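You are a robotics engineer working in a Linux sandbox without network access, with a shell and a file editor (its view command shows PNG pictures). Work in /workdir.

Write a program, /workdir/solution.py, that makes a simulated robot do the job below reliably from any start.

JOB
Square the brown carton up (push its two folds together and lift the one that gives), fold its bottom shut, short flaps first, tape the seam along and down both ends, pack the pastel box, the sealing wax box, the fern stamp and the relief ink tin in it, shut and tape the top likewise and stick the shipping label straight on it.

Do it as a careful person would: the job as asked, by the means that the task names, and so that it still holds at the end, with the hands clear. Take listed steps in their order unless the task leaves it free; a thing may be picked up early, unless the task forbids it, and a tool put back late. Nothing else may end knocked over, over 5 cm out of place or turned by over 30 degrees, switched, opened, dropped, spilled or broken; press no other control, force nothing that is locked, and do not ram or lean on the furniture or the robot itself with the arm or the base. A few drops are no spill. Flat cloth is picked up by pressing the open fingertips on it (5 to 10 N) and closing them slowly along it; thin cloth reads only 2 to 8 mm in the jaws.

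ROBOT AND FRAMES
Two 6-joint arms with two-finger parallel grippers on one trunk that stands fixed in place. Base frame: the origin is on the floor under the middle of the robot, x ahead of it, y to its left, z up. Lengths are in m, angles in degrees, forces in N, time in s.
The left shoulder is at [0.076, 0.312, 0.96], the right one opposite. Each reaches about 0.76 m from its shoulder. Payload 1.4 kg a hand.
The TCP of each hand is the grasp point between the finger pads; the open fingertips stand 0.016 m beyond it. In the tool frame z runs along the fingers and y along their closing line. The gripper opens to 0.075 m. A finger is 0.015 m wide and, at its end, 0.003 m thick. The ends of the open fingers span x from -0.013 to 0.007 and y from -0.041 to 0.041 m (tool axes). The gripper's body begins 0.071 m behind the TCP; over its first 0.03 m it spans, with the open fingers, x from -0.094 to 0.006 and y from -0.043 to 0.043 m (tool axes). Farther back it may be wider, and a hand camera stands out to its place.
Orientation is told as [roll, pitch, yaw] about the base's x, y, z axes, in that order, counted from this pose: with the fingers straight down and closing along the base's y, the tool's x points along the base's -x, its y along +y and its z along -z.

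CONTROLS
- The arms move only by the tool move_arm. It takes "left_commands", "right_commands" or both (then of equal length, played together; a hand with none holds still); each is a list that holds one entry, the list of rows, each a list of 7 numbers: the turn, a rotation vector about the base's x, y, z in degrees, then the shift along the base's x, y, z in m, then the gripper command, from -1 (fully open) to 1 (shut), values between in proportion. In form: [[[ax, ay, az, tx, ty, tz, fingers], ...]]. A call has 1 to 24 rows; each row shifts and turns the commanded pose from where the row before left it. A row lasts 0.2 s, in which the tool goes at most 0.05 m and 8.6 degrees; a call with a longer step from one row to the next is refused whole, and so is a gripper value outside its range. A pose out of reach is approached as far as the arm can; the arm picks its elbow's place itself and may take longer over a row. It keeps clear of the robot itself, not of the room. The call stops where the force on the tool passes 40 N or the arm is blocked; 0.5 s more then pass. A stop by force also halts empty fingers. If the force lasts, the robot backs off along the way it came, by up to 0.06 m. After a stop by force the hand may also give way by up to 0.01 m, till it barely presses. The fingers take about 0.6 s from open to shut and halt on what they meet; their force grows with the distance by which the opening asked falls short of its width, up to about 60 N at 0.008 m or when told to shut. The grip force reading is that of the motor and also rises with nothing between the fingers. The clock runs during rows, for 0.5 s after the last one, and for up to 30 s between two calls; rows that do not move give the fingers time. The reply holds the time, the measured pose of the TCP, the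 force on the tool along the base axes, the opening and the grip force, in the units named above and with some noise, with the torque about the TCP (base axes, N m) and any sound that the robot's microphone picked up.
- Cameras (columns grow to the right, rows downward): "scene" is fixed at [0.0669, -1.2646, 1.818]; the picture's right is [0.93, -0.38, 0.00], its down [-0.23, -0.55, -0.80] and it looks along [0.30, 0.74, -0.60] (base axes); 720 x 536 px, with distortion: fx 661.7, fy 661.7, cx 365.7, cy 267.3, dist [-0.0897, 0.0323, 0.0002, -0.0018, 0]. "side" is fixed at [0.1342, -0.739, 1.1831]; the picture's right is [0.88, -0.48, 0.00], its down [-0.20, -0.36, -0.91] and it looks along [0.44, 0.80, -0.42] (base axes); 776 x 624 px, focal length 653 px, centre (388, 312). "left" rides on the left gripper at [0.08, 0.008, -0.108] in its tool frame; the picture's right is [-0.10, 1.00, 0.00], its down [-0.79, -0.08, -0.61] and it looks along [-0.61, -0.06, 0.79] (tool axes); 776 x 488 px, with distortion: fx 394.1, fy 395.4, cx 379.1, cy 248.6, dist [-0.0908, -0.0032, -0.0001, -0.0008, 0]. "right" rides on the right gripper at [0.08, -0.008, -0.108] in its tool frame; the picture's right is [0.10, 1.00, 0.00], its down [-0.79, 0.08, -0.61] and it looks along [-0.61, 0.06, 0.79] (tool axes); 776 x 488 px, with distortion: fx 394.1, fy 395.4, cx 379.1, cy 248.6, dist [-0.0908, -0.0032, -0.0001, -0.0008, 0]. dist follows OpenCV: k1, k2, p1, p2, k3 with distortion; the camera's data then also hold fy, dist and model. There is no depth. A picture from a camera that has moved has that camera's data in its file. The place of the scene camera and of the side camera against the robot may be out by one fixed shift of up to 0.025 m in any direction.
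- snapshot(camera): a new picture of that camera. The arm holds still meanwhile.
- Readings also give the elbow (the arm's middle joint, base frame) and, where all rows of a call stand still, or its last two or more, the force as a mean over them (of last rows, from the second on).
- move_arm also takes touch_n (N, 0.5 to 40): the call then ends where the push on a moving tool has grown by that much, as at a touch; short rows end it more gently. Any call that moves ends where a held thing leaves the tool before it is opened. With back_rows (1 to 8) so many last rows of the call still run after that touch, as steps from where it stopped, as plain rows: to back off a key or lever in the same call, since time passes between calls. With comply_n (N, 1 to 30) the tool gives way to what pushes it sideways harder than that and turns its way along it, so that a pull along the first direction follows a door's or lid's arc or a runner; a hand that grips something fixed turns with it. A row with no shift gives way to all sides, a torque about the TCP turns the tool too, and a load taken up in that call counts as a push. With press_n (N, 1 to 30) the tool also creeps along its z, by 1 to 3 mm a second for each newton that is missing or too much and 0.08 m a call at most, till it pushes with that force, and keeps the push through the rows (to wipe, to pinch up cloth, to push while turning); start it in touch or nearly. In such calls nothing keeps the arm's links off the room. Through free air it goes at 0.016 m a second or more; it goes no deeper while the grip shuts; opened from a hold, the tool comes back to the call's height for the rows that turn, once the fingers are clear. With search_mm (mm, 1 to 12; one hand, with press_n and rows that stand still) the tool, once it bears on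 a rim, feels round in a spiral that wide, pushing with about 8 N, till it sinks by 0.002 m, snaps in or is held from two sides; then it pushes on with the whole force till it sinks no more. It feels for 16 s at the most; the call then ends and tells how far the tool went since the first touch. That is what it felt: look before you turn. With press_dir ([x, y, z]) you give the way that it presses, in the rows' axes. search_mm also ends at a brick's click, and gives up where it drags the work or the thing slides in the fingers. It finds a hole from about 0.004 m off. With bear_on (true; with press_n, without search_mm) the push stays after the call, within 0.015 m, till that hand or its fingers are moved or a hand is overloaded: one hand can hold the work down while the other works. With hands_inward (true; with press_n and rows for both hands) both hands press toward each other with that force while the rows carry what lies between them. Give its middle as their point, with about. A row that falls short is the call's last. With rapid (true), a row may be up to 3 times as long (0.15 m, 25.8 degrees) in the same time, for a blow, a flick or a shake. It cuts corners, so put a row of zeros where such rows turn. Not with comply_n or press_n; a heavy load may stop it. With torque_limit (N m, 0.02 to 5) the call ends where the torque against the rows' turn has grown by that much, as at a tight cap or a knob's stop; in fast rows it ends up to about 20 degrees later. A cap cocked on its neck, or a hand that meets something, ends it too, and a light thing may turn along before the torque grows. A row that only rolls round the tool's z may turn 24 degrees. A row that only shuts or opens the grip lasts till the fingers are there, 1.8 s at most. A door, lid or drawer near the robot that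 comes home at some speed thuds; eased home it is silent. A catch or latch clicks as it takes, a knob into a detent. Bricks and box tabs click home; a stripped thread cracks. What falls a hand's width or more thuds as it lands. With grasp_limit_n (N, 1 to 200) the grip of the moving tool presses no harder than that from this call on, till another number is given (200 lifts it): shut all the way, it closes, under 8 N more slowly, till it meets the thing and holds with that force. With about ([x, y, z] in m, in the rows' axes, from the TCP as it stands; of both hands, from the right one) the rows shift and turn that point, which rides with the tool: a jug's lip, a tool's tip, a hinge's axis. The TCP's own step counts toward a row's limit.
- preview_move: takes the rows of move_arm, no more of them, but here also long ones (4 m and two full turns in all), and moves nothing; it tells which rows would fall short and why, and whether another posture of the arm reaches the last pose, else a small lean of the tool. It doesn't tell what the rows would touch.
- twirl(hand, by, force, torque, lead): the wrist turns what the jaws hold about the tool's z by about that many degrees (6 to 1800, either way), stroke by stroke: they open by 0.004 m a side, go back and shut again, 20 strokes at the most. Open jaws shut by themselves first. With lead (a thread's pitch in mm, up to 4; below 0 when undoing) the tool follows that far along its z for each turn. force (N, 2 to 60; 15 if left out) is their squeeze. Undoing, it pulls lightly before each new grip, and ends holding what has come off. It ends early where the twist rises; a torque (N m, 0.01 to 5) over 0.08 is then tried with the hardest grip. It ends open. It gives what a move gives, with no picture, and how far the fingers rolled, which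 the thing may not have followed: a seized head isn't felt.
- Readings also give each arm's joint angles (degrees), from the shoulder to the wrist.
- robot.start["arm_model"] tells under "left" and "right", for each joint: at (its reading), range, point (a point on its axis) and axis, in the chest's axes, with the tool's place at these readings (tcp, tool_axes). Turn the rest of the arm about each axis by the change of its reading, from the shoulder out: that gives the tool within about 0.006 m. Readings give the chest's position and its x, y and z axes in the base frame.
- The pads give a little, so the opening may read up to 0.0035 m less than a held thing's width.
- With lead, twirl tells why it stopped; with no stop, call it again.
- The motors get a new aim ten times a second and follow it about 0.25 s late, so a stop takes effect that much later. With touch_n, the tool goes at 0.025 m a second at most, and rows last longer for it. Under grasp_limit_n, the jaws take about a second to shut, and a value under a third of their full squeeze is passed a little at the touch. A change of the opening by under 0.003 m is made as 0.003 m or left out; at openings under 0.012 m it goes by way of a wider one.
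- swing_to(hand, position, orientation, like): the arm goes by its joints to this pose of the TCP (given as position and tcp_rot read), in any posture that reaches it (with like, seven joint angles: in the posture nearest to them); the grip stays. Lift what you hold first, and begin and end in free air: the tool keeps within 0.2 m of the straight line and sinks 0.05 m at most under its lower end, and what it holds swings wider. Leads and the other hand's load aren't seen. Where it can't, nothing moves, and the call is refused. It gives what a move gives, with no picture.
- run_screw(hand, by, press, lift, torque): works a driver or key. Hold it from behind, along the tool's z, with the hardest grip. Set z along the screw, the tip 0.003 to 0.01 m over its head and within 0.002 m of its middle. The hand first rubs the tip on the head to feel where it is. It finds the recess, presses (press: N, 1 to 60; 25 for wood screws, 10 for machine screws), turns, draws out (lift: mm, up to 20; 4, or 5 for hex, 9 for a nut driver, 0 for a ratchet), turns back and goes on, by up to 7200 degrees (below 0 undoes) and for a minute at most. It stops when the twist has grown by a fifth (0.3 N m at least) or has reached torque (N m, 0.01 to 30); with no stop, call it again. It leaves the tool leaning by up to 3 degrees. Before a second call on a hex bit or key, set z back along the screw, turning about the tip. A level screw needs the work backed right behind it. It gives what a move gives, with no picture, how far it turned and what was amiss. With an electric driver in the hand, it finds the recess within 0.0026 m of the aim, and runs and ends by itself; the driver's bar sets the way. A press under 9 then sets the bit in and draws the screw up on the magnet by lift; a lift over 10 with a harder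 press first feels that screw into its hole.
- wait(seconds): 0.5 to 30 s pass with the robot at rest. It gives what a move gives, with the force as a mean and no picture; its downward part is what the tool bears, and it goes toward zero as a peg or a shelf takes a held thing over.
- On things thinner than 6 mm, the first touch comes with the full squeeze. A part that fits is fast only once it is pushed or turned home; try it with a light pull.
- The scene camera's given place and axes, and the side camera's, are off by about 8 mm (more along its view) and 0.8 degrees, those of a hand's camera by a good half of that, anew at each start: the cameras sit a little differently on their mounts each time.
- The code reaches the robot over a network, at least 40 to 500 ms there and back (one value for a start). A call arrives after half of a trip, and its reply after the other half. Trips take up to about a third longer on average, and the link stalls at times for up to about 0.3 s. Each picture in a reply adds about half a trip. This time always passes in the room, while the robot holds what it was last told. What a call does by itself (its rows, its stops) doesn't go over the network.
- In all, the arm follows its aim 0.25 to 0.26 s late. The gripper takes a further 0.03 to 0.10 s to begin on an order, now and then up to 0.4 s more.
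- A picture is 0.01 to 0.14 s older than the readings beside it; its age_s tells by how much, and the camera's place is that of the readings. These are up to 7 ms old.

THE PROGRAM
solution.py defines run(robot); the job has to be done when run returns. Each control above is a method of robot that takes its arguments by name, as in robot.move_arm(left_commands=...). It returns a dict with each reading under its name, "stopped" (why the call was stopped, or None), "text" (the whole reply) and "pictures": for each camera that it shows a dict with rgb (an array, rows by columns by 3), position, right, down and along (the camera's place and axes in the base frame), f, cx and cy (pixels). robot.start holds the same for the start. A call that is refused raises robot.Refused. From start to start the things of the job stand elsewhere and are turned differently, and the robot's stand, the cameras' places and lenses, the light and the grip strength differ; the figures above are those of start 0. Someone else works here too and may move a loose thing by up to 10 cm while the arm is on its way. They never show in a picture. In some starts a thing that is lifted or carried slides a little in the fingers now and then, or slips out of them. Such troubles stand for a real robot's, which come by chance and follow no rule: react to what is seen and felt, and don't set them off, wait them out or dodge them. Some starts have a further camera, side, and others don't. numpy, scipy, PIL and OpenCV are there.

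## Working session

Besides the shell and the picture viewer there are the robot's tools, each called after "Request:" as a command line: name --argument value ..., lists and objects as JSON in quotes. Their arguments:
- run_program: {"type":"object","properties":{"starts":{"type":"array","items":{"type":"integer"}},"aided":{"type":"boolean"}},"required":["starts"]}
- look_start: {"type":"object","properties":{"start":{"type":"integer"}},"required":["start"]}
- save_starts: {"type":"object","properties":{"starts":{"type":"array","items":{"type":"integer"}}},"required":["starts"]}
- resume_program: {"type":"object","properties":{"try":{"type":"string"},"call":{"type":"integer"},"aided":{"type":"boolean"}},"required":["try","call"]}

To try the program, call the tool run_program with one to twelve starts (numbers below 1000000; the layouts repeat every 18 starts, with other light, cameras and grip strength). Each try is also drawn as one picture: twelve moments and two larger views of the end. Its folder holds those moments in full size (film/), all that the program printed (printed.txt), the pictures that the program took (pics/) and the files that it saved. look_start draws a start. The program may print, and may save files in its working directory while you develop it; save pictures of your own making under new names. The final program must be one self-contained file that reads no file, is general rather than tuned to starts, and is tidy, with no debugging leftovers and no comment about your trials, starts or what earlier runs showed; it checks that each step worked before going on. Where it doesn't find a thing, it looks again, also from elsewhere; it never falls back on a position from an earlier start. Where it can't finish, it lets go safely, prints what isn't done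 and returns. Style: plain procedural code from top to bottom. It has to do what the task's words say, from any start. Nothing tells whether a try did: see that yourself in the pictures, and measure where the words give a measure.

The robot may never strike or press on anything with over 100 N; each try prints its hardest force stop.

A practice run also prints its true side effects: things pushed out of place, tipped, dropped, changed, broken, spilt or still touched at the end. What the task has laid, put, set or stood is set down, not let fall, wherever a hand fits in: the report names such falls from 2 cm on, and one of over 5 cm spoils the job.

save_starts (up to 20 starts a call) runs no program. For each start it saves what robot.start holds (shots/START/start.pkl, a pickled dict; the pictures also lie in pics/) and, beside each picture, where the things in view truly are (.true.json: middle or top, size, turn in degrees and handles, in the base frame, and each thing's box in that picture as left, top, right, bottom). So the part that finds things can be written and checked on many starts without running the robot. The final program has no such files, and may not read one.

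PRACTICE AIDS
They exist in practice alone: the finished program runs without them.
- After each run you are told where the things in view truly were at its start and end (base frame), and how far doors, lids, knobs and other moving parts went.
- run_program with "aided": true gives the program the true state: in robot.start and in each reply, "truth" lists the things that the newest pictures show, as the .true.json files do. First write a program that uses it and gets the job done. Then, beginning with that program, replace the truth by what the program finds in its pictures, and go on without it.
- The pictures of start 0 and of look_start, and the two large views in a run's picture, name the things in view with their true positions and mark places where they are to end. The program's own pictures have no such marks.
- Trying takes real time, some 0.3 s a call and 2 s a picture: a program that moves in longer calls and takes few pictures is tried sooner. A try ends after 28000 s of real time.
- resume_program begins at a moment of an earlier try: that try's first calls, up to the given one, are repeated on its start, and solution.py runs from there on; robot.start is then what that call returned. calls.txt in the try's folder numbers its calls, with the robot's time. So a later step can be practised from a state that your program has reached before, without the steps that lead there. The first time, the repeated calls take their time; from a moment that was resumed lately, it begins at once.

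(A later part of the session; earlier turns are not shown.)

```bash
cd /workdir && cat p/6_tape.py p/7_pack.py p/8_run.py p/9_dev.py
```

```text
# ---------------------------------------------------------------- the tape gun

GUN_BALLS = np.array([(0.02, 0, 0, 0.02), (0.06, 0, 0, 0.02), (0.27, -0.005, 0, 0.038), (0.293, -0.03, 0, 0.016)]
                     + [(*(HUB + about(Z, turn) @ X * 0.026), 0.034) for turn in range(0, 360, 60)])
GUN_SLOPES = np.arange(40, 91, 5.0)


def gun_grip(slope, flip=1):
    """The hand on the gun's handle, in the gun's frame; flipped, the camera is on the side of the roll."""
    return vector(0.095 - 0.005 * flip, 0, -0.004), axes(vector(cosd(slope), 0, -sind(slope)), flip * Y)


TAPING_GRIP = gun_grip(80, -1)


def on_gun(spot, grip, up=0):
    return place(spot, (grip[0] + (GUN_HEIGHT + up) * Z, grip[1]))


def note_gun(grip):
    """Takes note of how the right hand holds the gun, or with None that it is empty."""
    g.grip, g.load["right"], g.carried["right"] = grip, EMPTY, np.zeros((0, 4))
    if grip:
        p, R = grip
        g.load["right"] = 4.5, ([0.175, 0.015, 0] - p) @ R, (ROLLER - p) @ R
        g.carried["right"] = np.c_[(GUN_BALLS[:, :3] - p) @ R, GUN_BALLS[:, 3]]


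def gun_reach(spots, grip):
    return rate([{"right": on_gun(spots, grip, up)} for up in (0, 0.06)], surroundings(["gun"]) + carton_solids(),
                TABLE_TOP, 0.06)


def take_gun(grip):
    """Closes the right hand on the gun's handle."""
    travel(right=on_gun(g.gun, grip, 0.075), jaws={"right": 0.06})
    settle("right", within=0.003)
    spot = fit_gun([shoot("right")], g.gun)
    if spot is None:
        g.gun = seek(find_gun, "right", beside(g.gun, *HUB[:2]), 0.13)
        raise Trouble("the gun has moved")
    g.gun = spot
    go(right=on_gun(spot, grip), step=0.015)
    settle("right")
    go(jaws={"right": 0}, rows=5, grasp_limit_n=200)
    holds("right", 0.016, 0.027)
    note_gun(grip)
    g.stand, g.gun = spot, None


def lay_gun(spot):
    """Sets the gun down at a spot that it is held over, and lets go."""
    grip = g.grip
    go(right=on_gun(spot, grip, 0.02), step=0.02, turn=5)
    go(right=on_gun(spot, grip, -0.002), step=0.006)
    note_gun(None)
    g.gun = spot
    go(right=on_gun(spot, grip), rows=3)
    go(jaws={"right": 0.06}, rows=4)
    go(right=on_gun(spot, grip, 0.075), step=0.02)


def move_gun(goal):
    """Lays the gun down elsewhere."""
    score = gun_reach(np.linspace(g.gun, goal, 3)[:, None], gun_grip(GUN_SLOPES)).min(0)
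    grip = gun_grip(best(GUN_SLOPES, score - 0.1 * np.abs(GUN_SLOPES - 70), "move the gun", -6))
    hub = beside(g.gun, *HUB[:2])
    take_gun(grip)
    go(right=[on_gun(beside(spot, *-HUB[:2]), grip, 0.025) for spot in np.linspace(hub, beside(goal, *HUB[:2]), 4)],
       step=0.015, turn=5)
    lay_gun(goal)
    g.gun = seek(find_gun, "right", beside(goal, *HUB[:2]), 0.1)
    if norm((g.gun - goal) * [1, 1, 0.002]) > 0.035:
        raise Trouble("the gun does not lie where it should")


def gun_stand():
    """A spot for the gun far to the right, where it can be gripped for taping."""
    hubs = options(np.arange(0.26, 0.6, 0.015), np.arange(-0.66, -0.2, 0.015), range(15, 100, 5)).T
    spots = beside(hubs, *-HUB[:2])
    P = at(spots[:, None], GUN_BALLS[2:, :3] + GUN_HEIGHT * Z)
    score = 400 * np.minimum(within(g.table, P)[..., :2].min((1, 2)) - 0.035,
                             (distance(P, surroundings(["gun"]) + carton_solids()) - GUN_BALLS[2:, 3]).min(1) - 0.01)
    spots, P, score = spots[score > 0], P[score > 0], score[score > 0]
    score = np.minimum(score, gun_reach(spots, TAPING_GRIP) - 2)
    return best(spots, np.where(score > 0, 0.3 * np.minimum(score, 4) + 40 * (P @ [0.4, -1, 0]).min(1), -1),
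                "lay the gun ready")


def roller_pose(level, along, up, slope, push=ZERO):
    """The hand that holds the gun's roller in the plane of the seam, with the handle at a slope."""
    R = np.c_[Y * cosd(slope) - Z * sind(slope), -Y * sind(slope) - Z * cosd(slope), -X]
    return vector(0, along, level + up) + R @ (g.grip[0] - ROLLER), R @ g.grip[1], push


def press_pose(level, x, y, heading, lean, push=ZERO, up=0):
    """The left fingertips on the shut top."""
    return with_point(vector(x, y, level + 0.0525 + up), leaning(heading, lean), (0.007, 0, 0.016), push)


def taping_spot(foot):
    """Where the long flaps can be folded and the seam be taped."""
    level = BODY if foot else TUBE

    def taping(spots):
        gun, g.gun = g.gun, None
        note_gun(TAPING_GRIP)
        first, second = press_pose(level, 0, 0.04, -90, 48), press_pose(level, 0.053, 0.045, -146, 72)
        moments = [{"left": left, "right": roller_pose(level, *station)} for left, *station in (
            (first, -0.135, 0, 52), (first, -0.03, 0.063, 70), (second, 0.082, 0.063, 98), (second, 0.128, 0.035, 143),
            (second, 0.119, 0.004, 140), (second, 0.15, 0.09, 115))]
        score = suits(spots, moments, 0.02)
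        note_gun(None)
        g.gun = gun
        return score

    return choose_spot("tape the carton", (0.46, -0.1, 50), range(20, 71, 5), partial(room, **STANDING, foot=foot),
                       partial(suits, moments=folding_moments("long", foot)), taping)


def ready_gun():
    if gun_reach(g.gun, TAPING_GRIP) < 1 or g.gun is g.home:
        move_gun(gun_stand())


def fit_grip(cameras):
    """Sees how the gun lies in the hand."""
    pictures = [{**picture, "open": picture["bare"]} for picture in map(shoot, cameras)]
    (p, R), (held, turned) = measured("right"), g.grip

    def grip(x):
        return held + x[:3] * [0.005, 0.0005, 0.003], rot(x[3:] * [0.7, 2.5, 0.7]) @ turned

    def model(x):
        frame = R @ grip(x)[1].T
        return red_parts(p - frame @ grip(x)[0], frame)

    x, in_sight, on_edge = fit(pictures, [redness(picture["log"]) for picture in pictures], model(np.zeros(6)), model, 6,
                               (20, 12, 6, 4))
    log("   grip fit", in_sight, on_edge, x * [5, 0.5, 3, 0.7, 2.5, 0.7])
    if on_edge.sum() < 0.4 * in_sight.sum() or abs(x[4]) > 4:
        raise Trouble("the gun has slipped")
    note_gun(grip(x))


def shut_flaps():
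    """Presses both long flaps down with the left hand and keeps them there."""
    level = carton_level(g.carton)

    def pose(angle, push, up=0):
        width = np.interp(angle, (45, 70), (0.07, 0.044))
        up += (SHORT + CARD / 2 - width / 2) * cosd(angle) / sind(angle)
        return {"left": place(g.carton["spot"], press_pose(level, 0, 0.04, -90, 48, -push * Z, up)), "jaws": {"left": width}}

    travel(**pose(45, 0, 0.035))
    if locate_carton() > 0.015:
        raise Trouble("the carton has moved")
    settle("left", within=0.003)
    for angle, push in ((50, 2), (62, 5), (75, 8), (90, 10), (90, 11)):
        go(**pose(angle, push), step=0.008, rows=3)
    log("   shut", measured("left")[0] - g.want["left"][0])
    if measured("left")[0][2] > g.want["left"][0][2] + 0.012:
        raise Trouble("the flaps do not shut")
    g.carton["flaps"] = np.full(4, 90.0)


def run_tape():
    """Runs the gun up the right wall, along the seam and down the left wall, while the left hand holds the top."""
    level, bias = carton_level(g.carton), np.zeros(3)

    def roll(along, up, slope, onto=ZERO, push=0, step=0.006, **options):
        p, R, F = roller_pose(level, along, up, slope, push * onto)
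        act(right=(p + bias, R, F), step=step, turn=5, **options)
        miss = vector(0, along, level + up) - within(g.carton["spot"], point_of("right", g.load["right"][2]))
        bias[:] += 0.6 * (miss - onto * (miss @ onto))
        log("      roller", ints(1000 * (vector(0, along, up) - miss)), true_roller())

    seam, edge = partial(press_pose, level, 0, 0.04, -90, 48), partial(press_pose, level, 0.053, 0.045, -146, 72)
    p, R, _ = roller_pose(level, -0.16, 0.05, 56)
    travel(right=place(g.carton["spot"], (p - 0.02 * X, R)))
    roll(-0.14, 0, 52, step=0.015)
    fit_grip(("right", "scene"))
    locate_carton()
    roll(-0.135, 0, 52)
    roll(-0.119, 0, 52, Y, 2, 0.004, left=seam(-11 * Z - 2 * Y))
    roll(-0.119, 0, 52, Y, 4.5, rows=3, left=seam(-12 * Z - 4 * Y))
    for up in (0.02, 0.036):
        roll(-0.119, up, 52, Y, 4.5)
    roll(-0.122, 0.04, 52, Y, rows=3, left=seam(-11 * Z))
    for station in ((-0.128, 0.06, 58), (-0.116, 0.075, 64), (-0.086, 0.074, 70), (-0.084, 0.064, 70, -Z, 2),
                    (-0.08, 0.063, 70, -Z, 5), (-0.03, 0.063, 70, -Z, 5)):
        roll(*station)
    act(left=[seam(up=0.005), press_pose(level, 0.01, 0.05, -90, 52, up=0.03)])
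    act(left=press_pose(level, 0.06, 0.05, -146, 72, up=0.03), jaws={"left": 0})
    act(left=edge(up=0.012))
    settle("left", within=0.003)
    act(left=edge(-8 * Z), rows=4)
    roll(0.03, 0.063, 82, -Z, 5)
    roll(0.082, 0.063, 98, -Z, 5)
    roll(0.085, 0.065, 100, -Z, rows=3)
    for station in ((0.095, 0.074, 115), (0.116, 0.072, 132), (0.129, 0.055, 143), (0.128, 0.032, 143)):
        roll(*station)
    roll(0.119, 0.028, 143, -Y, 2, left=edge(2 * Y - 10 * Z))
    roll(0.119, 0.025, 143, -Y, 4.5, rows=3, left=edge(4 * Y - 11 * Z))
    roll(0.119, 0.004, 140, -Y, 4.5)
    roll(0.122, 0.002, 140, -Y, rows=3, left=edge(-9 * Z))
    for station in ((0.129, 0, 133), (0.131, 0, 125), (0.133, 0, 115), (0.15, 0, 115)):
        roll(*station)
    roll(0.15, 0.09, 115, step=0.015)
    act(left=edge(up=0.005), rows=3)
    act(left=press_pose(level, 0.12, 0.08, -146, 65, up=0.06))
    roll(0, 0.13, 80, step=0.03)


def tape_seam():
    """Takes the gun, shuts the long flaps, tapes them and lays the gun down again."""
    ready_gun()
    attempt(take_gun, TAPING_GRIP)
    stand = g.stand
    go(right=on_gun(stand, g.grip, 0.12), step=0.02)
    fit_grip(("right", "scene"))
    attempt(shut_flaps)
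    run_tape()
    p, R, _ = roller_pose(carton_level(g.carton), -0.16, 0.11, 72)
    act(right=(p - 0.06 * X, R), step=0.03, turn=6)
    travel(right=on_gun(stand, g.grip, 0.11))
    lay_gun(stand)
    locate_carton("left")


# ---------------------------------------------------------------- packing

SLOTS = {"pastel box": (-0.035, 0.06, 0.056), "sealing wax box": (-0.035, -0.06, 0.056),
         "fern stamp": (-0.035, 0, 0.056), "relief ink tin": (-0.029, 0, 0.066)}  # of the hand, in the carton


def packing_pose(slot, up=0, lean=0):
    return np.add(slot, up * Z), about(X, 130 * slot[1]) @ leaning(0, lean)


def packing_spot():
    moments = [{"left": packing_pose(slot, up, lean)} for slot in SLOTS.values() for up, lean in ((0, 0), (0.06, 0), (0.17, 14))]
    return choose_spot("pack the carton", (0.41, 0, 0), range(-30, 16, 5), partial(room, **STANDING, foot=90),
                       partial(suits, moments=moments, width=0.06))


def pack(name):
    """Lowers one of the goods into its place in the carton, with the camera outside over the near flap."""
    def pose(up):
        leans = np.arange(0, 40, 2.0)
        poses = place(g.carton["spot"], packing_pose(SLOTS[name], up, leans))
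        i = np.argmax(np.minimum(ease("left", poses), 5))
        return poses[0][i], poses[1][i]

    pick("left", name, True)
    width = opening("left")
    carry("left", name, pose(0.18))
    g.goods.pop(name)
    if locate_carton() > 0.02:
        go(left=pose(0.18))
    go(left=pose(0.17))
    settle("left", within=0.003)
    go(left=[pose(up) for up in (0.14, 0.1, 0.06, 0.025)], step=0.02)
    go(left=pose(0), step=0.008)
    holds("left", width - 0.004, width + 0.004)
    log("   low", name, T(name)["centre"], T(name)["tilt"])
    let_go("left", width)
    go(left=[pose(up) for up in (0.06, 0.1, 0.15)], step=0.03)
    log("   in", name, within(g.carton["spot"], T(name)["centre"]), T(name)["tilt"])


# ---------------------------------------------------------------- the label

def label_pose(spot, ahead, height, lean, roll):
    """The left fingertips on the label's near end, for a spot of its middle."""
    return place(spot, with_point(vector(ahead - 0.027, 0, height), leaning(0, lean, roll)))


def stick_label():
    """Peels the label off its feeder and lays it lengthwise on the carton's near top flap."""
    top = 2 * BODY
    lean, roll = options((55, 62, 70), (90, -90))
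    goal = beside(g.carton["spot"], -0.036, 0, -90)
    moments = [{"left": label_pose(g.feeder, ahead, LABEL[2], lean, roll)} for ahead in (0, -0.05)]
    score = rate(moments + [{"left": label_pose(goal, 0, top + 0.012, 60, roll)}], surroundings(["feeder"]) + TABLE_TOP)
    lean, roll = best(np.c_[lean, roll], score + 0.2 * lean, "take the label", 8)
    park("right")
    travel(left=label_pose(g.feeder, -0.045, LABEL[2] + 0.02, lean, roll), jaws={"left": 0.034})
    shoot("left")
    go(left=label_pose(g.feeder, -0.03, LABEL[2], lean, roll))
    settle("left")
    shoot("left")
    go(left=label_pose(g.feeder, 0, LABEL[2], lean, roll), step=0.01)
    settle("left")
    go(jaws={"left": 0}, rows=4)
    for ahead, up, pitch in ((0.004, 0.012, 55), (0.014, 0.028, 45), (0.028, 0.045, 42), (0.043, 0.062, 42), (0.055, 0.08, 42), (0.055, 0.1, 42)):
        p, R, _ = label_pose(g.feeder, ahead, LABEL[2] + up, pitch, roll)
        go(left=(p, R, vector(0, 0, 1.0 * (up < 0.09))), step=0.005)
        log(T("shipping label"))
    shoot("left")
    travel(left=label_pose(goal, 0, top + 0.06, 60, roll))
    settle("left")
    locate_carton()
    goal = beside(g.carton["spot"], -0.036, 0, -90)
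    for up in (0.035, 0.02, 0.012):
        go(left=label_pose(goal, 0, top + up, 60, roll), step=0.006)
        log(T("shipping label"))
    go(jaws={"left": 0.01}, rows=4)
    go(left=label_pose(goal, -0.03, top + 0.012, 60, roll), step=0.006)
    go(left=label_pose(goal, -0.03, top + 0.07, 60, roll))
    log(T("shipping label"))


# ---------------------------------------------------------------- the job

def withdraw():
    """Lets go of all but the gun and lifts the hands out of the work."""
    for hand in SIDE:
        try:
            pose = measured(hand)
            go(**{hand: pose}, rows=2)
            if hand == "left" or not g.grip:
                go(jaws={hand: min(max(opening(hand) + 0.012, g.jaws[hand]), 0.075)}, rows=2, grasp_limit_n=200)
            ways = np.linspace(0, 0.06, 7)[:, None] * (Z - 0.5 * pose[1][:, 2])
            go(**{hand: (pose[0] + ways[np.argmax(np.minimum(ease(hand, (pose[0] + ways, pose[1])), 2) + ways[:, 2])], pose[1])},
               step=0.02)
        except Trouble as trouble:
            print("while withdrawing:", trouble)


def attempt(step, *args):
    """Does a step, and tries it again if it fails."""
    for tries_left in (2, 1, 0):
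        try:
            return step(*args)
        except Trouble as trouble:
            print(f"{step.__name__.replace('_', ' ')}: {trouble}")
            log("RETRY", step.__name__, trouble)
            if not tries_left:
                raise
            withdraw()


def lay_for_standing():
    if lying_fit(g.carton["spot"][None])[0] < 2:
        goal = lying_spot(lying_stations, g.carton["spot"])
        transfer(partial(lying_stations, goal))
        g.carton["spot"] = goal
        locate_carton("left")


def topple():
    state = {**LYING, "foot": 90}
    goal = lying_spot(toppling_stations, (0.48, -0.14, -10), **state)
    transfer(partial(toppling_stations, goal))
    g.carton.update(state, spot=goal)
    locate_carton("left")


def folding_spot():
    return standing_spot((0.44, -0.06, 0), g.carton["foot"], folding_moments("short", g.carton["foot"]))


def close_end():
    attempt(turn_to, folding_spot())
    attempt(fold_short_flaps)
    attempt(turn_to, taping_spot(g.carton["foot"]))
    attempt(fold_long_flaps)
    tape_seam()


def job():
    survey()
    clear_goods()
    attempt(ready_gun)
    attempt(square_up)
    attempt(lay_for_standing)
    attempt(stand_up, folding_spot())
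    close_end()
    attempt(topple)
    attempt(stand_up, packing_spot())
    for name in SLOTS:
        attempt(pack, name)
    close_end()
    attempt(move_gun, g.home)
    attempt(stick_label)
    park("left", "right")


def run(robot):
    begin(robot)
    try:
        job()
    except (Trouble, robot.Refused) as trouble:
        print("The job is not done:", trouble)
        withdraw()

# ================================================================ development harness
import pickle, os, copy, glob, time, traceback
np.set_printoptions(precision=3, suppress=True, linewidth=200)
D = SimpleNamespace(f=None, seen={}, step=0, skip=0, shots=0, quiet=False, first={})
def log(*a): print(*a, file=D.f, flush=True)
def ints(v): return ','.join(str(int(round(x))) for x in v)
def state(): return copy.deepcopy({k: v for k, v in g.__dict__.items() if k not in ('robot', 'reply')})
def T(name): return D.seen.get(name)
def note(r):
    for t in r.get('truth', []) or []: D.seen[t['name']] = t; D.first.setdefault(t['name'], t)
    extra = [l[:170] for l in r['text'].split('\n') if l and not l.startswith(('t:', 'left_', 'right_', 'chest', 'left joints allow', 'right joints allow', 'stops so far', 'picture', 'truth'))]
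    if extra and r.get('t', 0) > 0: log('   TEXT', extra)
class Proxy:
    def __init__(o, r): o.r = r; o.start = r.start; o.Refused = r.Refused
    def __getattr__(o, name):
        def call(**k):
            r = getattr(o.r, name)(**k); note(r)
            if name == 'snapshot':
                raw = dict(r['pictures'][k['camera']]); raw['rgb'] = cv2.imencode('.png', raw['rgb'])[1]
                pickle.dump((k['camera'], raw, {a: b for a, b in {**g.reply, **r}.items() if a not in ('pictures', 'text')}, state(), dict(D.seen)), open(f'shot{D.shots:03d}.pkl', 'wb')); log('   shot', D.shots, k['camera']); D.shots += 1
            if name == 'swing_to': log('   SWING', k['hand'])
            return r
        return call
def brief(h):
    p, R = measured(h); c, C, F = g.want[h]; w = opening(h)
    return f"{h[0].upper()} {ints(p*1000)} e{ints((p-c)*1000)}/{norm(rotvec(R@C.T)):.0f} F{ints(force(h))} m{slack(g.q[h]):.0f}" + (f' w{w*1000:.1f}' if 0 < w < 0.07 else '')
def true_carton():
    tr = [t for t in g.reply.get('truth', []) or [] if t['name'].startswith('brown carton') and 'centre' in t]
    w = [t['now'] if 'back' not in t['name'] else 180 - t['now'] for t in tr if t['name'].endswith('wall')]
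    if len(tr) < 3: return None
    th = D.th = np.mean(w) if w else getattr(D, 'th', 90); e = np.array([cosd(th), 0, sind(th)]); m = np.array([-sind(th), 0, cosd(th)]); L = []; M = []; fl = {}
    W = {'front': (0*X, -Z), 'right': (0.105*X+0.07*e, -m), 'back': (0.14*e, Z), 'left': (-0.105*X+0.07*e, m)}
    for t in tr:
        k = t['name'].split()[2:] or ['front', 'wall']; c, o = W[k[0]]; c = c + 0.00175*o
        if k[1] == 'wall':
            L.append(c); M.append(t['centre'])
            if 'axis' in t: L.append(c-0.1*Y); M.append(np.array(t['centre'])+0.1*np.array(t['axis']))
        else:
            s = Y if k[1] == 'top' else -Y; p = c+s*(0.0507 if k[0] in ('front', 'back') else 0.0467); fl[k[0][0]+k[1][0]] = t['now']
            L += [p, p+0.0356*(s*cosd(t['now'])-o*sind(t['now']))]; M += [t['pivot'], t['centre']]
    L = np.array(L); M = np.array(M); R = Rotation.align_vectors(M-M.mean(0), L-L.mean(0))[0].as_matrix()
    return M.mean(0)-R@L.mean(0)+R@(0.07*e), R, th, fl
def truth_line():
    t = true_carton()
    if t is None: return ''
    c, R, th, fl = t; up = max(abs(R[2, 1]), abs(R[2, 2]))
    return f" | c{ints(c*1000)} psi{wrap(azimuth(R[:,0])+90):.0f} th{th:.0f} " + (f'tilt{np.degrees(np.arccos(min(1,up))):.0f} ' if up < 0.9985 else '') + ' '.join(f'{k}{a:.0f}' for k, a in sorted(fl.items()) if min(abs(a), abs(a-90)) > 2.5)
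_go = go
def go(left=None, right=None, **k):
    try: _go(left, right, **k)
    finally:
        hands = [h for h, t in (('left', left), ('right', right)) if t is not None or h in (k.get('jaws') or {})]
        line = truth_line(); log(f"t{g.reply['t']:.1f}", *map(brief, hands), line if line != getattr(D, 'line', '') else ''); D.line = line
_route = route
def route(*a):
    r = _route(*a)
    if r[0] > 0.004: log(f'   lack {a[0]} {r[0]*1000:.0f}')
    return r
_begin = begin
def begin(robot):
    D.f = open('log.txt', 'w'); D.no = int(os.getcwd().split('start')[-1].split('_')[0]); D.t0 = time.time(); note(robot.start); _begin(Proxy(robot))
    if robot.start['t'] > 0:
        for f in sorted(glob.glob(f'/workdir/runs/*_start{D.no}/mark*.pkl'), reverse=True):
            t, pos, step, st, seen, first = pickle.load(open(f, 'rb'))
            if abs(t-robot.start['t']) < 0.35 and all(np.abs(np.array(pos[h])-robot.start[h+'_position']).max() < 0.002 for h in SIDE):
                g.__dict__.update(st); D.skip = step; D.seen = {**seen, **D.seen}; D.first = first; log('resumed', f); break
        else: log('NO MATCH'); raise SystemExit
def steps(*names):
    for name in names:
        def wrapped(*a, _f=globals()[name], _n=name, **k):
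            if D.quiet: return _f(*a, **k)
            D.step += 1
            if D.step < D.skip: return
            if D.step > getattr(D, 'last', 999): raise SystemExit
            pickle.dump((g.reply['t'], {h: g.reply[h+'_position'] for h in SIDE}, D.step, state(), D.seen, D.first), open(f'mark{D.step:02d}.pkl', 'wb'))
            log(f"== {D.step} {_n} {' '.join(x for x in a if isinstance(x, str))} t={g.reply['t']:.1f} real={time.time()-D.t0:.0f}"); D.quiet = True
            try: return _f(*a, **k)
            except Exception: log('FAIL', traceback.format_exc(limit=-4)); raise
            finally: D.quiet = False
        wrapped.__name__ = name; globals()[name] = wrapped
def true_roller():
    t = [t for t in g.reply.get('truth', []) or [] if t['name'] == 'red tape gun']; c = true_carton()
    if not t or 'handles' not in t[0] or c is None: return ''
    psi = wrap(azimuth(c[1][:, 0])+90-g.carton['spot'][2], 180)+g.carton['spot'][2]; M = about(Z, psi); H = np.array(t[0]['handles'][0]); d = unit(np.array(t[0]['centre'])-H); n = unit(np.cross(d, np.cross(-M[:, 0], d)))
    gx = about(-n, 10.5)@d; return 'true ' + ints(1000*(H+0.235*gx-0.032*np.cross(n, gx)-c[0])@M)
_locate = locate_carton
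def locate_carton(*a, **k):
    r = _locate(*a, **k); t = true_carton(); c = g.carton; line = f"   LOCATED {ints(c['spot']*[1000,1000,1])} sq{c['square']:.0f} fl{ints(c['flaps'])} moved{r*1000:.0f}"
    if t is not None: line += f" err {ints((c['spot'][:2]-t[0][:2])*1000)},{wrap(c['spot'][2]-azimuth(t[1][:,0])-90,180):.1f} th{t[2]:.0f}"
    log(line); return r
_survey = survey
def survey():
    _survey(); log('table', g.table, 'board', within(g.table, origin(g.board))[0], 'gun', g.gun, 'feeder', g.feeder, 'offsets', *[a['offset'].round(1) for a in g.arm.values()])
    log('errors', *[f"{n.split()[0]} {ints((s[:2]-T(n)['centre'][:2])*1000)}" for n, s in {**g.goods, 'shipping label': g.feeder}.items() if T(n)])
_choose = choose_spot
def choose_spot(what, wish, *a):
    return np.array(wish, float) if not D.quiet and D.step+1 < D.skip else _choose(what, wish, *a)
STEPS = 'survey clear_goods ready_gun square_up lay_for_standing stand_up turn_to fold_short_flaps fold_long_flaps tape_seam topple pack move_gun stick_label'.split()
```

```bash
cd /workdir && dev/mk all
```

```text
(no output)
```

Request:
run_program --starts '[0]' --aided true

```text
start 0: the program crashed; ended at 424 s after 181 calls; force stops 0; side effects: none; picture: runs/069_start0/film.png
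truly, at the start (base frame, m): brown carton middle [0.54, -0.063, 0.722], turned -111.0 degrees; pastel box middle [0.405, 0.252, 0.731], turned -26.0 degrees; brown carton inside top [0.498, -0.047, 0.793], turned -111.0 degrees; sealing wax box middle [0.414, 0.148, 0.73], turned -4.0 degrees; fern stamp middle [0.572, 0.229, 0.732], turned -149.0 degrees; relief ink tin middle [0.535, 0.124, 0.737], turned 62.0 degrees; shipping label middle [0.703, 0.185, 0.795], turned -78.0 degrees; brown carton back bottom flap middle [0.409, -0.163, 0.731], turned to 0.0 degrees (shut 90.0, open 0.0); brown carton front bottom flap middle [0.459, -0.032, 0.722], turned to 0.0 degrees (shut 90.0, open 0.0); brown carton right bottom flap middle [0.4, -0.197, 0.724], turned to -0.0 degrees (shut 90.0, open 0.0); brown carton left bottom flap middle [0.476, -0.001, 0.728], turned to 0.0 degrees (shut 90.0, open 0.0); brown carton back wall middle [0.489, -0.194, 0.731], turned to 178.0 degrees (shut 90.0, open 0.0); brown carton right wall middle [0.477, -0.227, 0.724], turned to 2.0 degrees (shut 90.0, open 0.0); brown carton left wall middle [0.553, -0.031, 0.728], turned to 2.0 degrees (shut 90.0, open 0.0); brown carton back top flap middle [0.57, -0.225, 0.731], turned to 0.0 degrees (shut 90.0, open 0.0); brown carton right top flap middle [0.554, -0.256, 0.724], turned to -0.0 degrees (shut 90.0, open 0.0)
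truly, at the end (base frame, m): pastel box middle [0.405, 0.252, 0.731], turned -26.0 degrees; brown carton inside top [0.525, -0.056, 0.794], turned -116.0 degrees; sealing wax box middle [0.521, 0.335, 0.73], turned 3.0 degrees; fern stamp middle [0.572, 0.229, 0.732], turned -149.0 degrees; relief ink tin middle [0.41, 0.392, 0.737], turned 1.0 degrees; shipping label middle [0.703, 0.185, 0.795], turned -78.0 degrees; brown carton front bottom flap middle [0.488, -0.038, 0.722], turned to -0.1 degrees (shut 90.0, open 0.0); brown carton left bottom flap middle [0.507, -0.008, 0.728], turned to 0.4 degrees (shut 90.0, open 0.0); brown carton left wall middle [0.581, -0.044, 0.728], turned to 2.0 degrees (shut 90.0, open 0.0); brown carton back bottom flap middle [0.427, -0.164, 0.731], turned to -0.7 degrees (shut 90.0, open 0.0); brown carton right bottom flap middle [0.415, -0.198, 0.724], turned to 0.3 degrees (shut 90.0, open 0.0); brown carton back wall middle [0.505, -0.202, 0.731], turned to 178.0 degrees (shut 90.0, open 0.0); brown carton right wall middle [0.49, -0.234, 0.724], turned to 2.0 degrees (shut 90.0, open 0.0); brown carton left top flap middle [0.655, -0.08, 0.728], turned to 0.0 degrees (shut 90.0, open 0.0); brown carton front top flap middle [0.643, -0.113, 0.722], turned to 0.3 degrees (shut 90.0, open 0.0); brown carton back top flap middle [0.583, -0.239, 0.73], turned to 0.0 degrees (shut 90.0, open 0.0)
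truly, parts that move: brown carton back bottom flap turns from 90 (shut) to 0 (open) degrees: 0 at the start, -0.7 to 0 on the way, -0.7 at the end; brown carton front bottom flap turns from 90 (shut) to 0 (open) degrees: 0 at the start, -0.1 to 0 on the way, -0.1 at the end; brown carton right bottom flap turns from 90 (shut) to 0 (open) degrees: -0 at the start, -0.1 to 0.9 on the way, 0.3 at the end; brown carton left bottom flap turns from 90 (shut) to 0 (open) degrees: 0 at the start, 0 to 0.4 on the way, 0.4 at the end; brown carton back wall turns from 90 (shut) to 0 (open) degrees: 178 at the start, 174.3 to 178 on the way, 178 at the end; brown carton right wall turns from 90 (shut) to 0 (open) degrees: 2 at the start, 2 to 5.7 on the way, 2 at the end; brown carton left wall turns from 90 (shut) to 0 (open) degrees: 2 at the start, 2 to 5.7 on the way, 2 at the end; brown carton back top flap turns from 90 (shut) to 0 (open) degrees: 0 at the start, 0 to 0 on the way, 0 at the end
 **options)
    ~~~~^^^^^^^^^^^^^^^^^^^^^
  File "solution.py", line 344, in send
    rejoin(hand)
    ~~~~~~^^^^^^
  File "solution.py", line 391, in rejoin
    g.reply = g.robot.swing_to(hand=hand, position=p.tolist(), orientation=angles.tolist(),
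              ~~~~~~~~~~~~~~~~^^^^^^^^^^^^^^^^^^^^^^^^^^^^^^^^^^^^^^^^^^^^^^^^^^^^^^^^^^^^^
                               like=list(g.reply[hand + "_joint angles"]))
                               ^^^^^^^^^^^^^^^^^^^^^^^^^^^^^^^^^^^^^^^^^^^
  File "solution.py", line 1990, in call
    r = getattr(o.r, name)(**k); note(r)
           ~~~~~~~~~~~~^^
Refused: it found no way there; nothing moved

During handling of the above exception, another exception occurred:

Traceback (most recent call last):
  File "solution.py", line 1972, in run
    withdraw()
    ~~~~~~~~^^
  File "solution.py", line 1901, in withdraw
    go(**{hand: (pose[0] + ways[np.argmax(np.minimum(ease(hand, (pose[0] + ways, pose[1])), 2) + ways[:, 2])], pose[1])},
    ~~^^^^^^^^^^^^^^^^^^^^^^^^^^^^^^^^^^^^^^^^^^^^^^^^^^^^^^^^^^^^^^^^^^^^^^^^^^^^^^^^^^^^^^^^^^^^^^^^^^^^^^^^^^^^^^^^^^^
  File "solution.py", line 2023, in go
    try: _go(left, right, **k)
         ~~~^^^^^^^^^^^^^^^^^^
  File "solution.py", line 369, in go
    send(commands, **options)
    ~~~~^^^^^^^^^^^^^^^^^^^^^
  File "solution.py", line 344, in send
    rejoin(hand)
    ~~~~~~^^^^^^
  File "solution.py", line 391, in rejoin
    g.reply = g.robot.swing_to(hand=hand, position=p.tolist(), orientation=angles.tolist(),
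              ~~~~~~~~~~~~~~~~^^^^^^^^^^^^^^^^^^^^^^^^^^^^^^^^^^^^^^^^^^^^^^^^^^^^^^^^^^^^^
  File "solution.py", line 1990, in call
    r = getattr(o.r, name)(**k); note(r)
Refused: it found no way there; nothing moved
```

```bash
cd /workdir && dev/lg 069_start0 "" 230 | head -190
```

```text
== 1 survey  t=0.0 real=0
t2.4 L 290,299,990 e0,-1,0/1 F0,0,0 m19  | c515,-129,726 psi-21 th2 
t7.2 R 136,-518,990 e-2,-2,0/1 F1,0,0 m19 
t13.3 R 406,-251,1015 e2,3,1/1 F0,-1,1 m12  | c515,-129,726 psi-21 th2 
t17.6 R 391,15,884 e1,4,-1/1 F0,0,-1 m18 
t22.1 R 293,-138,961 e2,0,5/1 F3,3,-3 m11 
t33.5 R 249,-209,990 e2,-1,2/2 F-7,0,1 m22 
t36.9 R 417,-158,1089 e0,-2,-3/1 F-1,0,1 m17 
t41.0 R 349,-306,948 e1,1,1/1 F-1,0,1 m33 
t44.6 R 381,-353,1047 e1,1,-4/1 F0,0,0 m28 
t48.8 R 406,-348,1122 e1,0,-8/2 F-1,1,1 m28 
t60.1 R 271,-332,1018 e0,2,6/1 F0,0,-1 m24 
t64.5 R 139,-515,987 e0,1,-3/1 F0,0,2 m19 
t67.3 L 280,135,980 e0,-1,2/0 F1,-1,-2 m47  | c515,-129,726 psi-21 th2 
t70.1 L 322,52,1043 e-1,1,0/0 F0,0,0 m15 
t74.9 L 482,133,891 e2,2,0/1 F0,0,0 m13 
t78.5 L 364,52,942 e-2,1,0/0 F0,-1,-1 m12 
t81.3 L 359,53,1027 e-1,0,-1/0 F-1,2,1 m12 
t94.4 L 280,131,979 e-2,2,-4/1 F1,0,1 m22 
t97.6 L 438,173,928 e0,-2,0/0 F-2,2,3 m15 
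t102.4 L 316,419,990 e-2,0,-2/1 F0,0,0 m17 
t107.8 L 424,206,1152 e0,0,-1/1 F1,0,0 m10 
t116.1 L 262,57,976 e-1,0,3/0 F1,0,-1 m27  | c515,-129,726 psi-21 th2 
t120.4 L 308,188,980 e0,-2,3/0 F-2,2,2 m20  | c515,-129,727 psi-21 th2 
t125.4 L 289,300,989 e-1,0,-1/1 F0,0,0 m19 
   gun fit [62 11 44 28  0 14  0 62 62 27 12 52  0 18 38 35  0  0  0 62] [60  3 41 16  0 11  0 51 52 21 10 34  0 10 33 33  0  0  0 60] [ 0.501 -0.15   0.405]
table [ 0.36  -0.536  0.5  ] board 0.4100000000000001 gun [ 0.433 -0.442  7.215] feeder [ 0.698  0.185 11.5  ] offsets [ 0.1 -0.4  0.2  2.5 -1.4 -0.3] [-0.2  0.8 -0.6 -1.9  0.7 -1.9]
errors relief -4,0 pastel -2,1 sealing -2,2 fern -6,1 shipping -5,0
== 2 clear_goods  t=125.4 real=250
t158.8 L 412,148,822 e0,-2,-4/1 F0,0,3 m31 w64.0  | c515,-129,726 psi-21 th2 
t161.9 L 408,150,769 e-1,1,-2/0 F0,0,1 m35 w64.0 
t163.5 L 407,150,740 e-2,1,-1/0 F0,0,1 m35 w64.0 
t166.5 L 405,151,738 e-4,1,-3/0 F0,0,3 m35 w35.9 
t168.1 L 407,150,775 e-2,1,-1/0 F0,0,2 m35 w35.9 
t171.9 L 513,333,778 e-2,3,2/1 F0,0,0 m12 w35.6  | c514,-129,726 psi-21 th2 
t173.5 L 513,334,739 e-2,4,-1/1 F0,0,1 m13 w35.6 
t175.4 L 513,334,739 e-2,4,-1/1 F0,0,1 m13 w49.7 
t176.8 L 513,334,786 e-2,4,0/1 F0,0,1 m11 w49.7 
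t181.7 L 530,124,838 e-1,0,-1/0 F0,0,1 m6  | c515,-129,726 psi-21 th2 
t184.2 L 531,123,784 e-2,1,0/0 F0,0,0 m10 
t185.8 L 533,122,755 e0,0,1/0 F0,0,-1 m11 
t188.8 L 532,123,751 e-1,1,-3/0 F0,0,1 m11 w48.8 
t190.5 L 530,124,784 e-3,2,-5/1 F0,0,4 m9 w48.8 
t194.1 L 546,119,845 e-3,2,-3/1 F-1,0,3 m9 w48.8  | c515,-129,727 psi-21 th2 
t197.3 L 412,391,787 e-3,1,-2/1 F0,0,2 m37 w48.8  | c515,-129,726 psi-21 th2 
t199.1 L 413,392,752 e-2,2,-1/1 F0,0,1 m38 w48.8 
t200.8 L 412,392,751 e-3,2,-2/1 F0,0,1 m38 w62.7 
t202.3 L 412,393,800 e-3,3,1/1 F0,0,2 m37 w62.7 
== 3 ready_gun  t=202.3 real=346
t207.0 R 523,-431,817 e1,0,-3/0 F0,0,0 m37 w60.1 
t208.2 R 523,-432,818 e1,-1,-2/0 F0,0,1 m37 w60.1 
   gun fit [38] [11] [-0.669 -0.152  0.24 ]
   gun fit [35] [15] [-0.709 -0.095  0.17 ]
t214.4 R 429,-425,1104 e-2,1,2/0 F0,0,0 m18 w60.1 
t226.9 R 422,-320,867 e-1,0,-4/1 F-2,0,1 m11 w60.1 
   gun fit [62 52 62] [56 30 60] [ 0.285  0.232 -0.038]
FAIL Traceback (most recent call last):
  File "solution.py", line 1699, in ready_gun
    move_gun(gun_stand())
    ~~~~~~~~^^^^^^^^^^^^^
  File "solution.py", line 2044, in wrapped
    if D.quiet: return _f(*a, **k)
                       ~~^^^^^^^^^
  File "solution.py", line 1644, in move_gun
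    take_gun(grip)
    ~~~~~~~~^^^^^^
  File "solution.py", line 1617, in take_gun
    raise Trouble("the gun has moved")
<run_path>.Trouble: the gun has moved

RETRY ready_gun the gun has moved
t230.6 L 410,394,801 e-3,1,-1/0 F0,0,2 m37 w62.7 
t232.2 L 410,395,801 e-4,1,-1/1 F0,0,2 m37 
t234.3 L 410,395,893 e-4,2,2/1 F0,0,1 m27 
t235.7 R 420,-320,863 e-2,0,-4/1 F0,0,0 m11 w60.1 
t237.3 R 420,-319,863 e-2,0,-4/1 F-1,0,0 m11 
t239.2 R 395,-319,944 e-1,0,1/0 F1,0,0 m12 
== 4 ready_gun  t=239.2 real=403
t245.0 R 521,-430,818 e-1,1,-2/1 F0,0,0 m37 w60.1 
   gun fit [38] [21] [-1.306 -0.276  0.151]
t248.4 R 516,-431,744 e-1,2,-1/0 F-1,0,1 m40 w60.1 
t249.6 R 516,-434,742 e-2,0,-3/0 F-1,0,1 m40 w60.1 
t250.8 R 518,-432,744 e0,1,-1/0 F-1,0,1 m40 w60.1 
t253.1 R 518,-432,745 e1,1,0/0 F-1,0,2 m40 w21.8 
t256.6 R 499,-548,771 e-1,1,1/0 F-1,0,0 m14 w21.8  | c515,-129,727 psi-21 th2 
t257.8 R 497,-547,763 e-3,2,-2/0 F0,0,0 m14 w21.8 
t259.7 R 501,-550,747 e1,-1,4/1 F0,0,0 m14 w21.8 
t261.3 R 500,-549,745 e1,0,0/0 F-1,0,1 m15 w21.8 
t263.3 R 500,-549,745 e0,0,0/0 F-1,0,1 m15 w59.8 
t265.1 R 497,-547,818 e-2,1,-2/0 F0,0,1 m11 w59.8 
   gun fit [36] [17] [-0.588 -0.368  0.45 ]
== 5 square_up  t=265.1 real=448
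   spot square the carton up [  0.51  -0.14 -20.  ] 5.0
t278.4 L 402,-14,786 e-2,0,0/0 F1,0,-2 m39  | c515,-129,726 psi-21 th2 
t281.7 R 338,-275,782 e-2,1,-2/1 F0,-1,1 m42 
   fit [ 59 100  85] [43 75 79]
   LOCATED 516,-127,-21 sq2 fl0,0,0,0 moved4 err 1,2,0.3 th2
t287.5 L 404,-12,747 e-3,2,-1/1 F1,0,-2 m40 R 342,-276,746 e-4,1,-1/1 F0,-1,1 m42 
t288.7 L 408,-15,747 e1,-1,-1/0 F1,0,-1 m40 R 348,-277,747 e2,0,0/1 F0,-1,2 m42 
t290.0 L 407,-11,747 e0,3,-1/1 F0,0,0 m40 R 348,-278,747 e2,-1,0/1 F-1,-1,3 m42 
t291.2 L 407,-16,748 e1,-2,0/1 F0,0,0 m40 R 346,-277,747 e1,0,0/0 F-1,-1,2 m42 
t292.8 L 404,-11,735 e-3,3,-1/0 F0,0,-2 m40 R 344,-277,732 e-2,-1,-3/0 F0,0,-1 m42 
   level {'left': np.float64(-0.0007368463407493309), 'right': np.float64(-0.0026782277799413112)}
t294.4 L 403,-10,737 e-3,4,-4/1 F0,0,1 m40 R 345,-277,752 e-1,0,0/0 F0,0,1 m42 
t295.6 L 403,-10,737 e-3,4,-4/1 F0,0,1 m40 
t296.9 L 407,-15,742 e1,-1,1/0 F0,0,0 m40 
t298.5 L 415,-20,743 e2,-3,2/1 F0,0,0 m39 
t299.7 L 413,-15,741 e0,2,0/0 F1,0,-1 m39 
t301.1 L 420,-18,742 e1,1,1/0 F1,0,-1 m37 
t302.5 L 424,-20,741 e0,1,0/0 F0,0,0 m36 
t304.1 L 429,-21,741 e-2,2,0/1 F1,0,-1 m35  | c518,-131,726 psi-22 th2 
t305.3 L 433,-25,741 e2,-2,0/0 F1,-1,-2 m35  | c522,-134,726 psi-23 th2 
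t306.5 L 432,-24,740 e1,0,-1/0 F1,0,-1 m35  | c523,-134,726 psi-23 th2 
t308.6 L 434,-26,738 e1,-2,5/1 F2,-1,-3 m34  | c523,-135,726 psi-23 th2 
   ledge 0.013934665079693983 -0.0010951741143992693 0.003017196641851405
t310.7 L 432,-27,735 e-2,-1,3/1 F3,-1,-14 m34 
   fit [47 73 82] [22 62 82]
   LOCATED 521,-135,-23 sq2 fl0,0,0,0 moved8 err -2,-1,0.9 th2
t316.6 R 349,-272,733 e-1,1,-1/1 F0,0,-1 m42 
t319.7 R 357,-254,733 e0,1,1/0 F1,2,1 m42  | c524,-134,726 psi-23 th2 
t321.1 L 431,-26,735 e-2,-1,4/1 F2,-1,-13 m38 R 357,-255,743 e2,4,2/1 F0,0,4 m42  | c524,-134,731 psi-23 th6 
t323.4 L 429,-27,734 e-2,-2,4/0 F3,-1,-13 m44 R 366,-243,786 e7,5,4/1 F0,0,3 m43  | c524,-134,726 psi-23 th2 
t328.0 L 428,-26,734 e-3,-2,4/0 F3,-1,-13 m44 R 401,-152,860 e1,5,1/1 F0,-1,1 m47 
t332.1 L 428,-26,734 e-3,-2,4/0 F3,-1,-13 m44 R 441,-61,840 e1,3,1/1 F0,0,0 m32  | c524,-134,726 psi-24 th2 
   TEXT ['left hand out of reach, approached as far as the arm can: row 2 (row 2: the arm would meet the other arm; short by 0.005 m and 1.0 degrees)']
   SWING left
t334.9 L 422,-18,736 e0,0,-1/0 F0,0,1 m47 
FAIL Traceback (most recent call last):
  File "solution.py", line 1338, in square_up
    go(left=[holding(ahead - 0.005, up + 0.005, 13, 0, aside), holding(-0.012, 0.06, 8, 0, 0.02)], step=0.02)
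    ~~^^^^^^^^^^^^^^^^^^^^^^^^^^^^^^^^^^^^^^^^^^^^^^^^^^^^^^^^^^^^^^^^^^^^^^^^^^^^^^^^^^^^^^^^^^^^^^^^^^^^^^^
  File "solution.py", line 2023, in go
    try: _go(left, right, **k)
         ~~~^^^^^^^^^^^^^^^^^^
  File "solution.py", line 369, in go
    send(commands, **options)
    ~~~~^^^^^^^^^^^^^^^^^^^^^
  File "solution.py", line 345, in send
    raise Trouble("an arm fell short of its way")
<run_path>.Trouble: an arm fell short of its way

RETRY square_up an arm fell short of its way
t336.4 L 423,-20,737 e1,-1,1/1 F0,0,-1 m46 
t337.9 L 425,-21,738 e3,-2,2/1 F0,0,-1 m46 w12.1 
   TEXT ['left hand out of reach, approached as far as the arm can: row 1 (row 1: the arm would meet the other arm; short by 0.012 m and 0.0 degrees)']
   SWING left
t340.4 L 421,-15,739 e1,1,-1/0 F1,-1,-2 m47 w12.1 
t341.8 R 442,-59,840 e1,2,0/0 F0,0,0 m32 
t343.2 R 443,-59,840 e1,2,0/0 F0,0,0 m32 w12.1 
t345.3 R 439,-77,923 e0,0,-2/1 F0,0,1 m26 w12.1 
== 6 square_up  t=345.3 real=584
   spot square the carton up [  0.52  -0.14 -25.  ] 5.0
t354.9 L 414,-19,785 e0,1,-1/0 F-1,1,1 m37 
t357.5 R 348,-281,786 e2,-1,1/0 F0,0,0 m43 
   fit [58 99 84] [43 70 84]
   LOCATED 524,-133,-23 sq2 fl0,0,0,0 moved3 err 0,1,0.6 th2
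t363.6 L 416,-15,746 e-2,2,-1/0 F0,0,-1 m38 R 348,-276,747 e-1,1,0/0 F0,0,1 m42 
t364.8 L 416,-15,746 e-2,2,-2/0 F0,0,0 m38 
t366.1 L 419,-18,749 e1,-1,1/0 F0,0,-1 m38 
t367.7 L 417,-18,735 e-1,-1,-1/1 F1,0,-2 m38 R 343,-277,731 e-5,1,-4/2 F0,0,0 m42 
   level {'left': np.float64(-0.0007970131056520557), 'right': np.float64(-0.003860813809975716)}
t369.1 L 418,-16,737 e-1,1,-4/1 F-1,0,2 m38 R 346,-277,751 e-2,0,0/1 F0,0,1 m42 
t370.3 L 418,-16,737 e0,1,-4/1 F-1,0,3 m38 
t371.6 L 420,-20,746 e2,-3,5/1 F0,0,1 m38 
t372.8 L 419,-17,742 e1,0,1/1 F0,0,0 m38 
t374.4 L 425,-19,743 e0,1,2/0 F0,0,-1 m37 
t375.7 L 425,-21,741 e0,-2,0/0 F0,0,-1 m37 
t377.2 L 429,-24,740 e-2,-2,-1/0 F1,0,-1 m35 
t378.4 L 431,-20,741 e1,1,0/0 F0,0,0 m35 
t379.9 L 437,-24,741 e1,0,0/0 F1,0,-1 m34  | c525,-135,726 psi-24 th2 
t381.6 L 440,-25,740 e-2,2,-1/1 F1,0,-1 m32  | c526,-136,726 psi-24 th2 
t382.8 L 444,-26,742 e2,0,1/0 F0,0,0 m32  | c529,-138,726 psi-25 th2 
t384.8 L 446,-28,738 e2,-1,5/1 F1,-1,-2 m32  | c531,-140,726 psi-26 th2 
   ledge 0.01429859053346452 0.00036380365938747805 0.0033363702238473625
t386.9 L 444,-28,735 e-3,0,2/1 F1,0,-11 m32 
   fit [47 74 83] [21 59 80]
   LOCATED 529,-140,-24 sq2 fl0,0,0,0 moved5 err -2,0,1.1 th2
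t394.0 R 351,-270,732 e-2,1,-1/1 F0,0,1 m42 
t395.1 R 353,-271,732 e0,1,0/0 F0,-1,1 m42 
t398.2 R 365,-253,735 e3,0,4/0 F2,2,0 m42  | c533,-137,726 psi-25 th2 
t399.7 L 444,-28,736 e-1,0,4/0 F1,-1,-11 m36 R 364,-254,741 e4,4,2/1 F0,0,3 m42  | c533,-137,727 psi-25 th3 
t402.0 L 442,-28,734 e-1,-1,3/0 F2,-1,-12 m43 R 372,-240,785 e8,8,5/2 F-1,-1,3 m43  | c533,-137,726 psi-25 th2 
t406.5 L 442,-28,734 e-1,-1,3/0 F2,-1,-12 m43 R 409,-152,860 e1,5,1/1 F0,-1,2 m46 
t410.6 L 442,-28,734 e-1,-1,3/0 F2,-1,-12 m43 R 452,-62,839 e1,4,2/1 F0,0,0 m30 
   TEXT ['left hand out of reach, approached as far as the arm can: row 2 (row 2: the arm would meet the other arm; short by 0.006 m and 1.0 degrees)']
   SWING left
t413.3 L 437,-21,735 e0,1,-1/0 F-1,0,1 m45 
FAIL Traceback (most recent call last):
  File "solution.py", line 1338, in square_up
    go(left=[holding(ahead - 0.005, up + 0.005, 13, 0, aside), holding(-0.012, 0.06, 8, 0, 0.02)], step=0.02)
```

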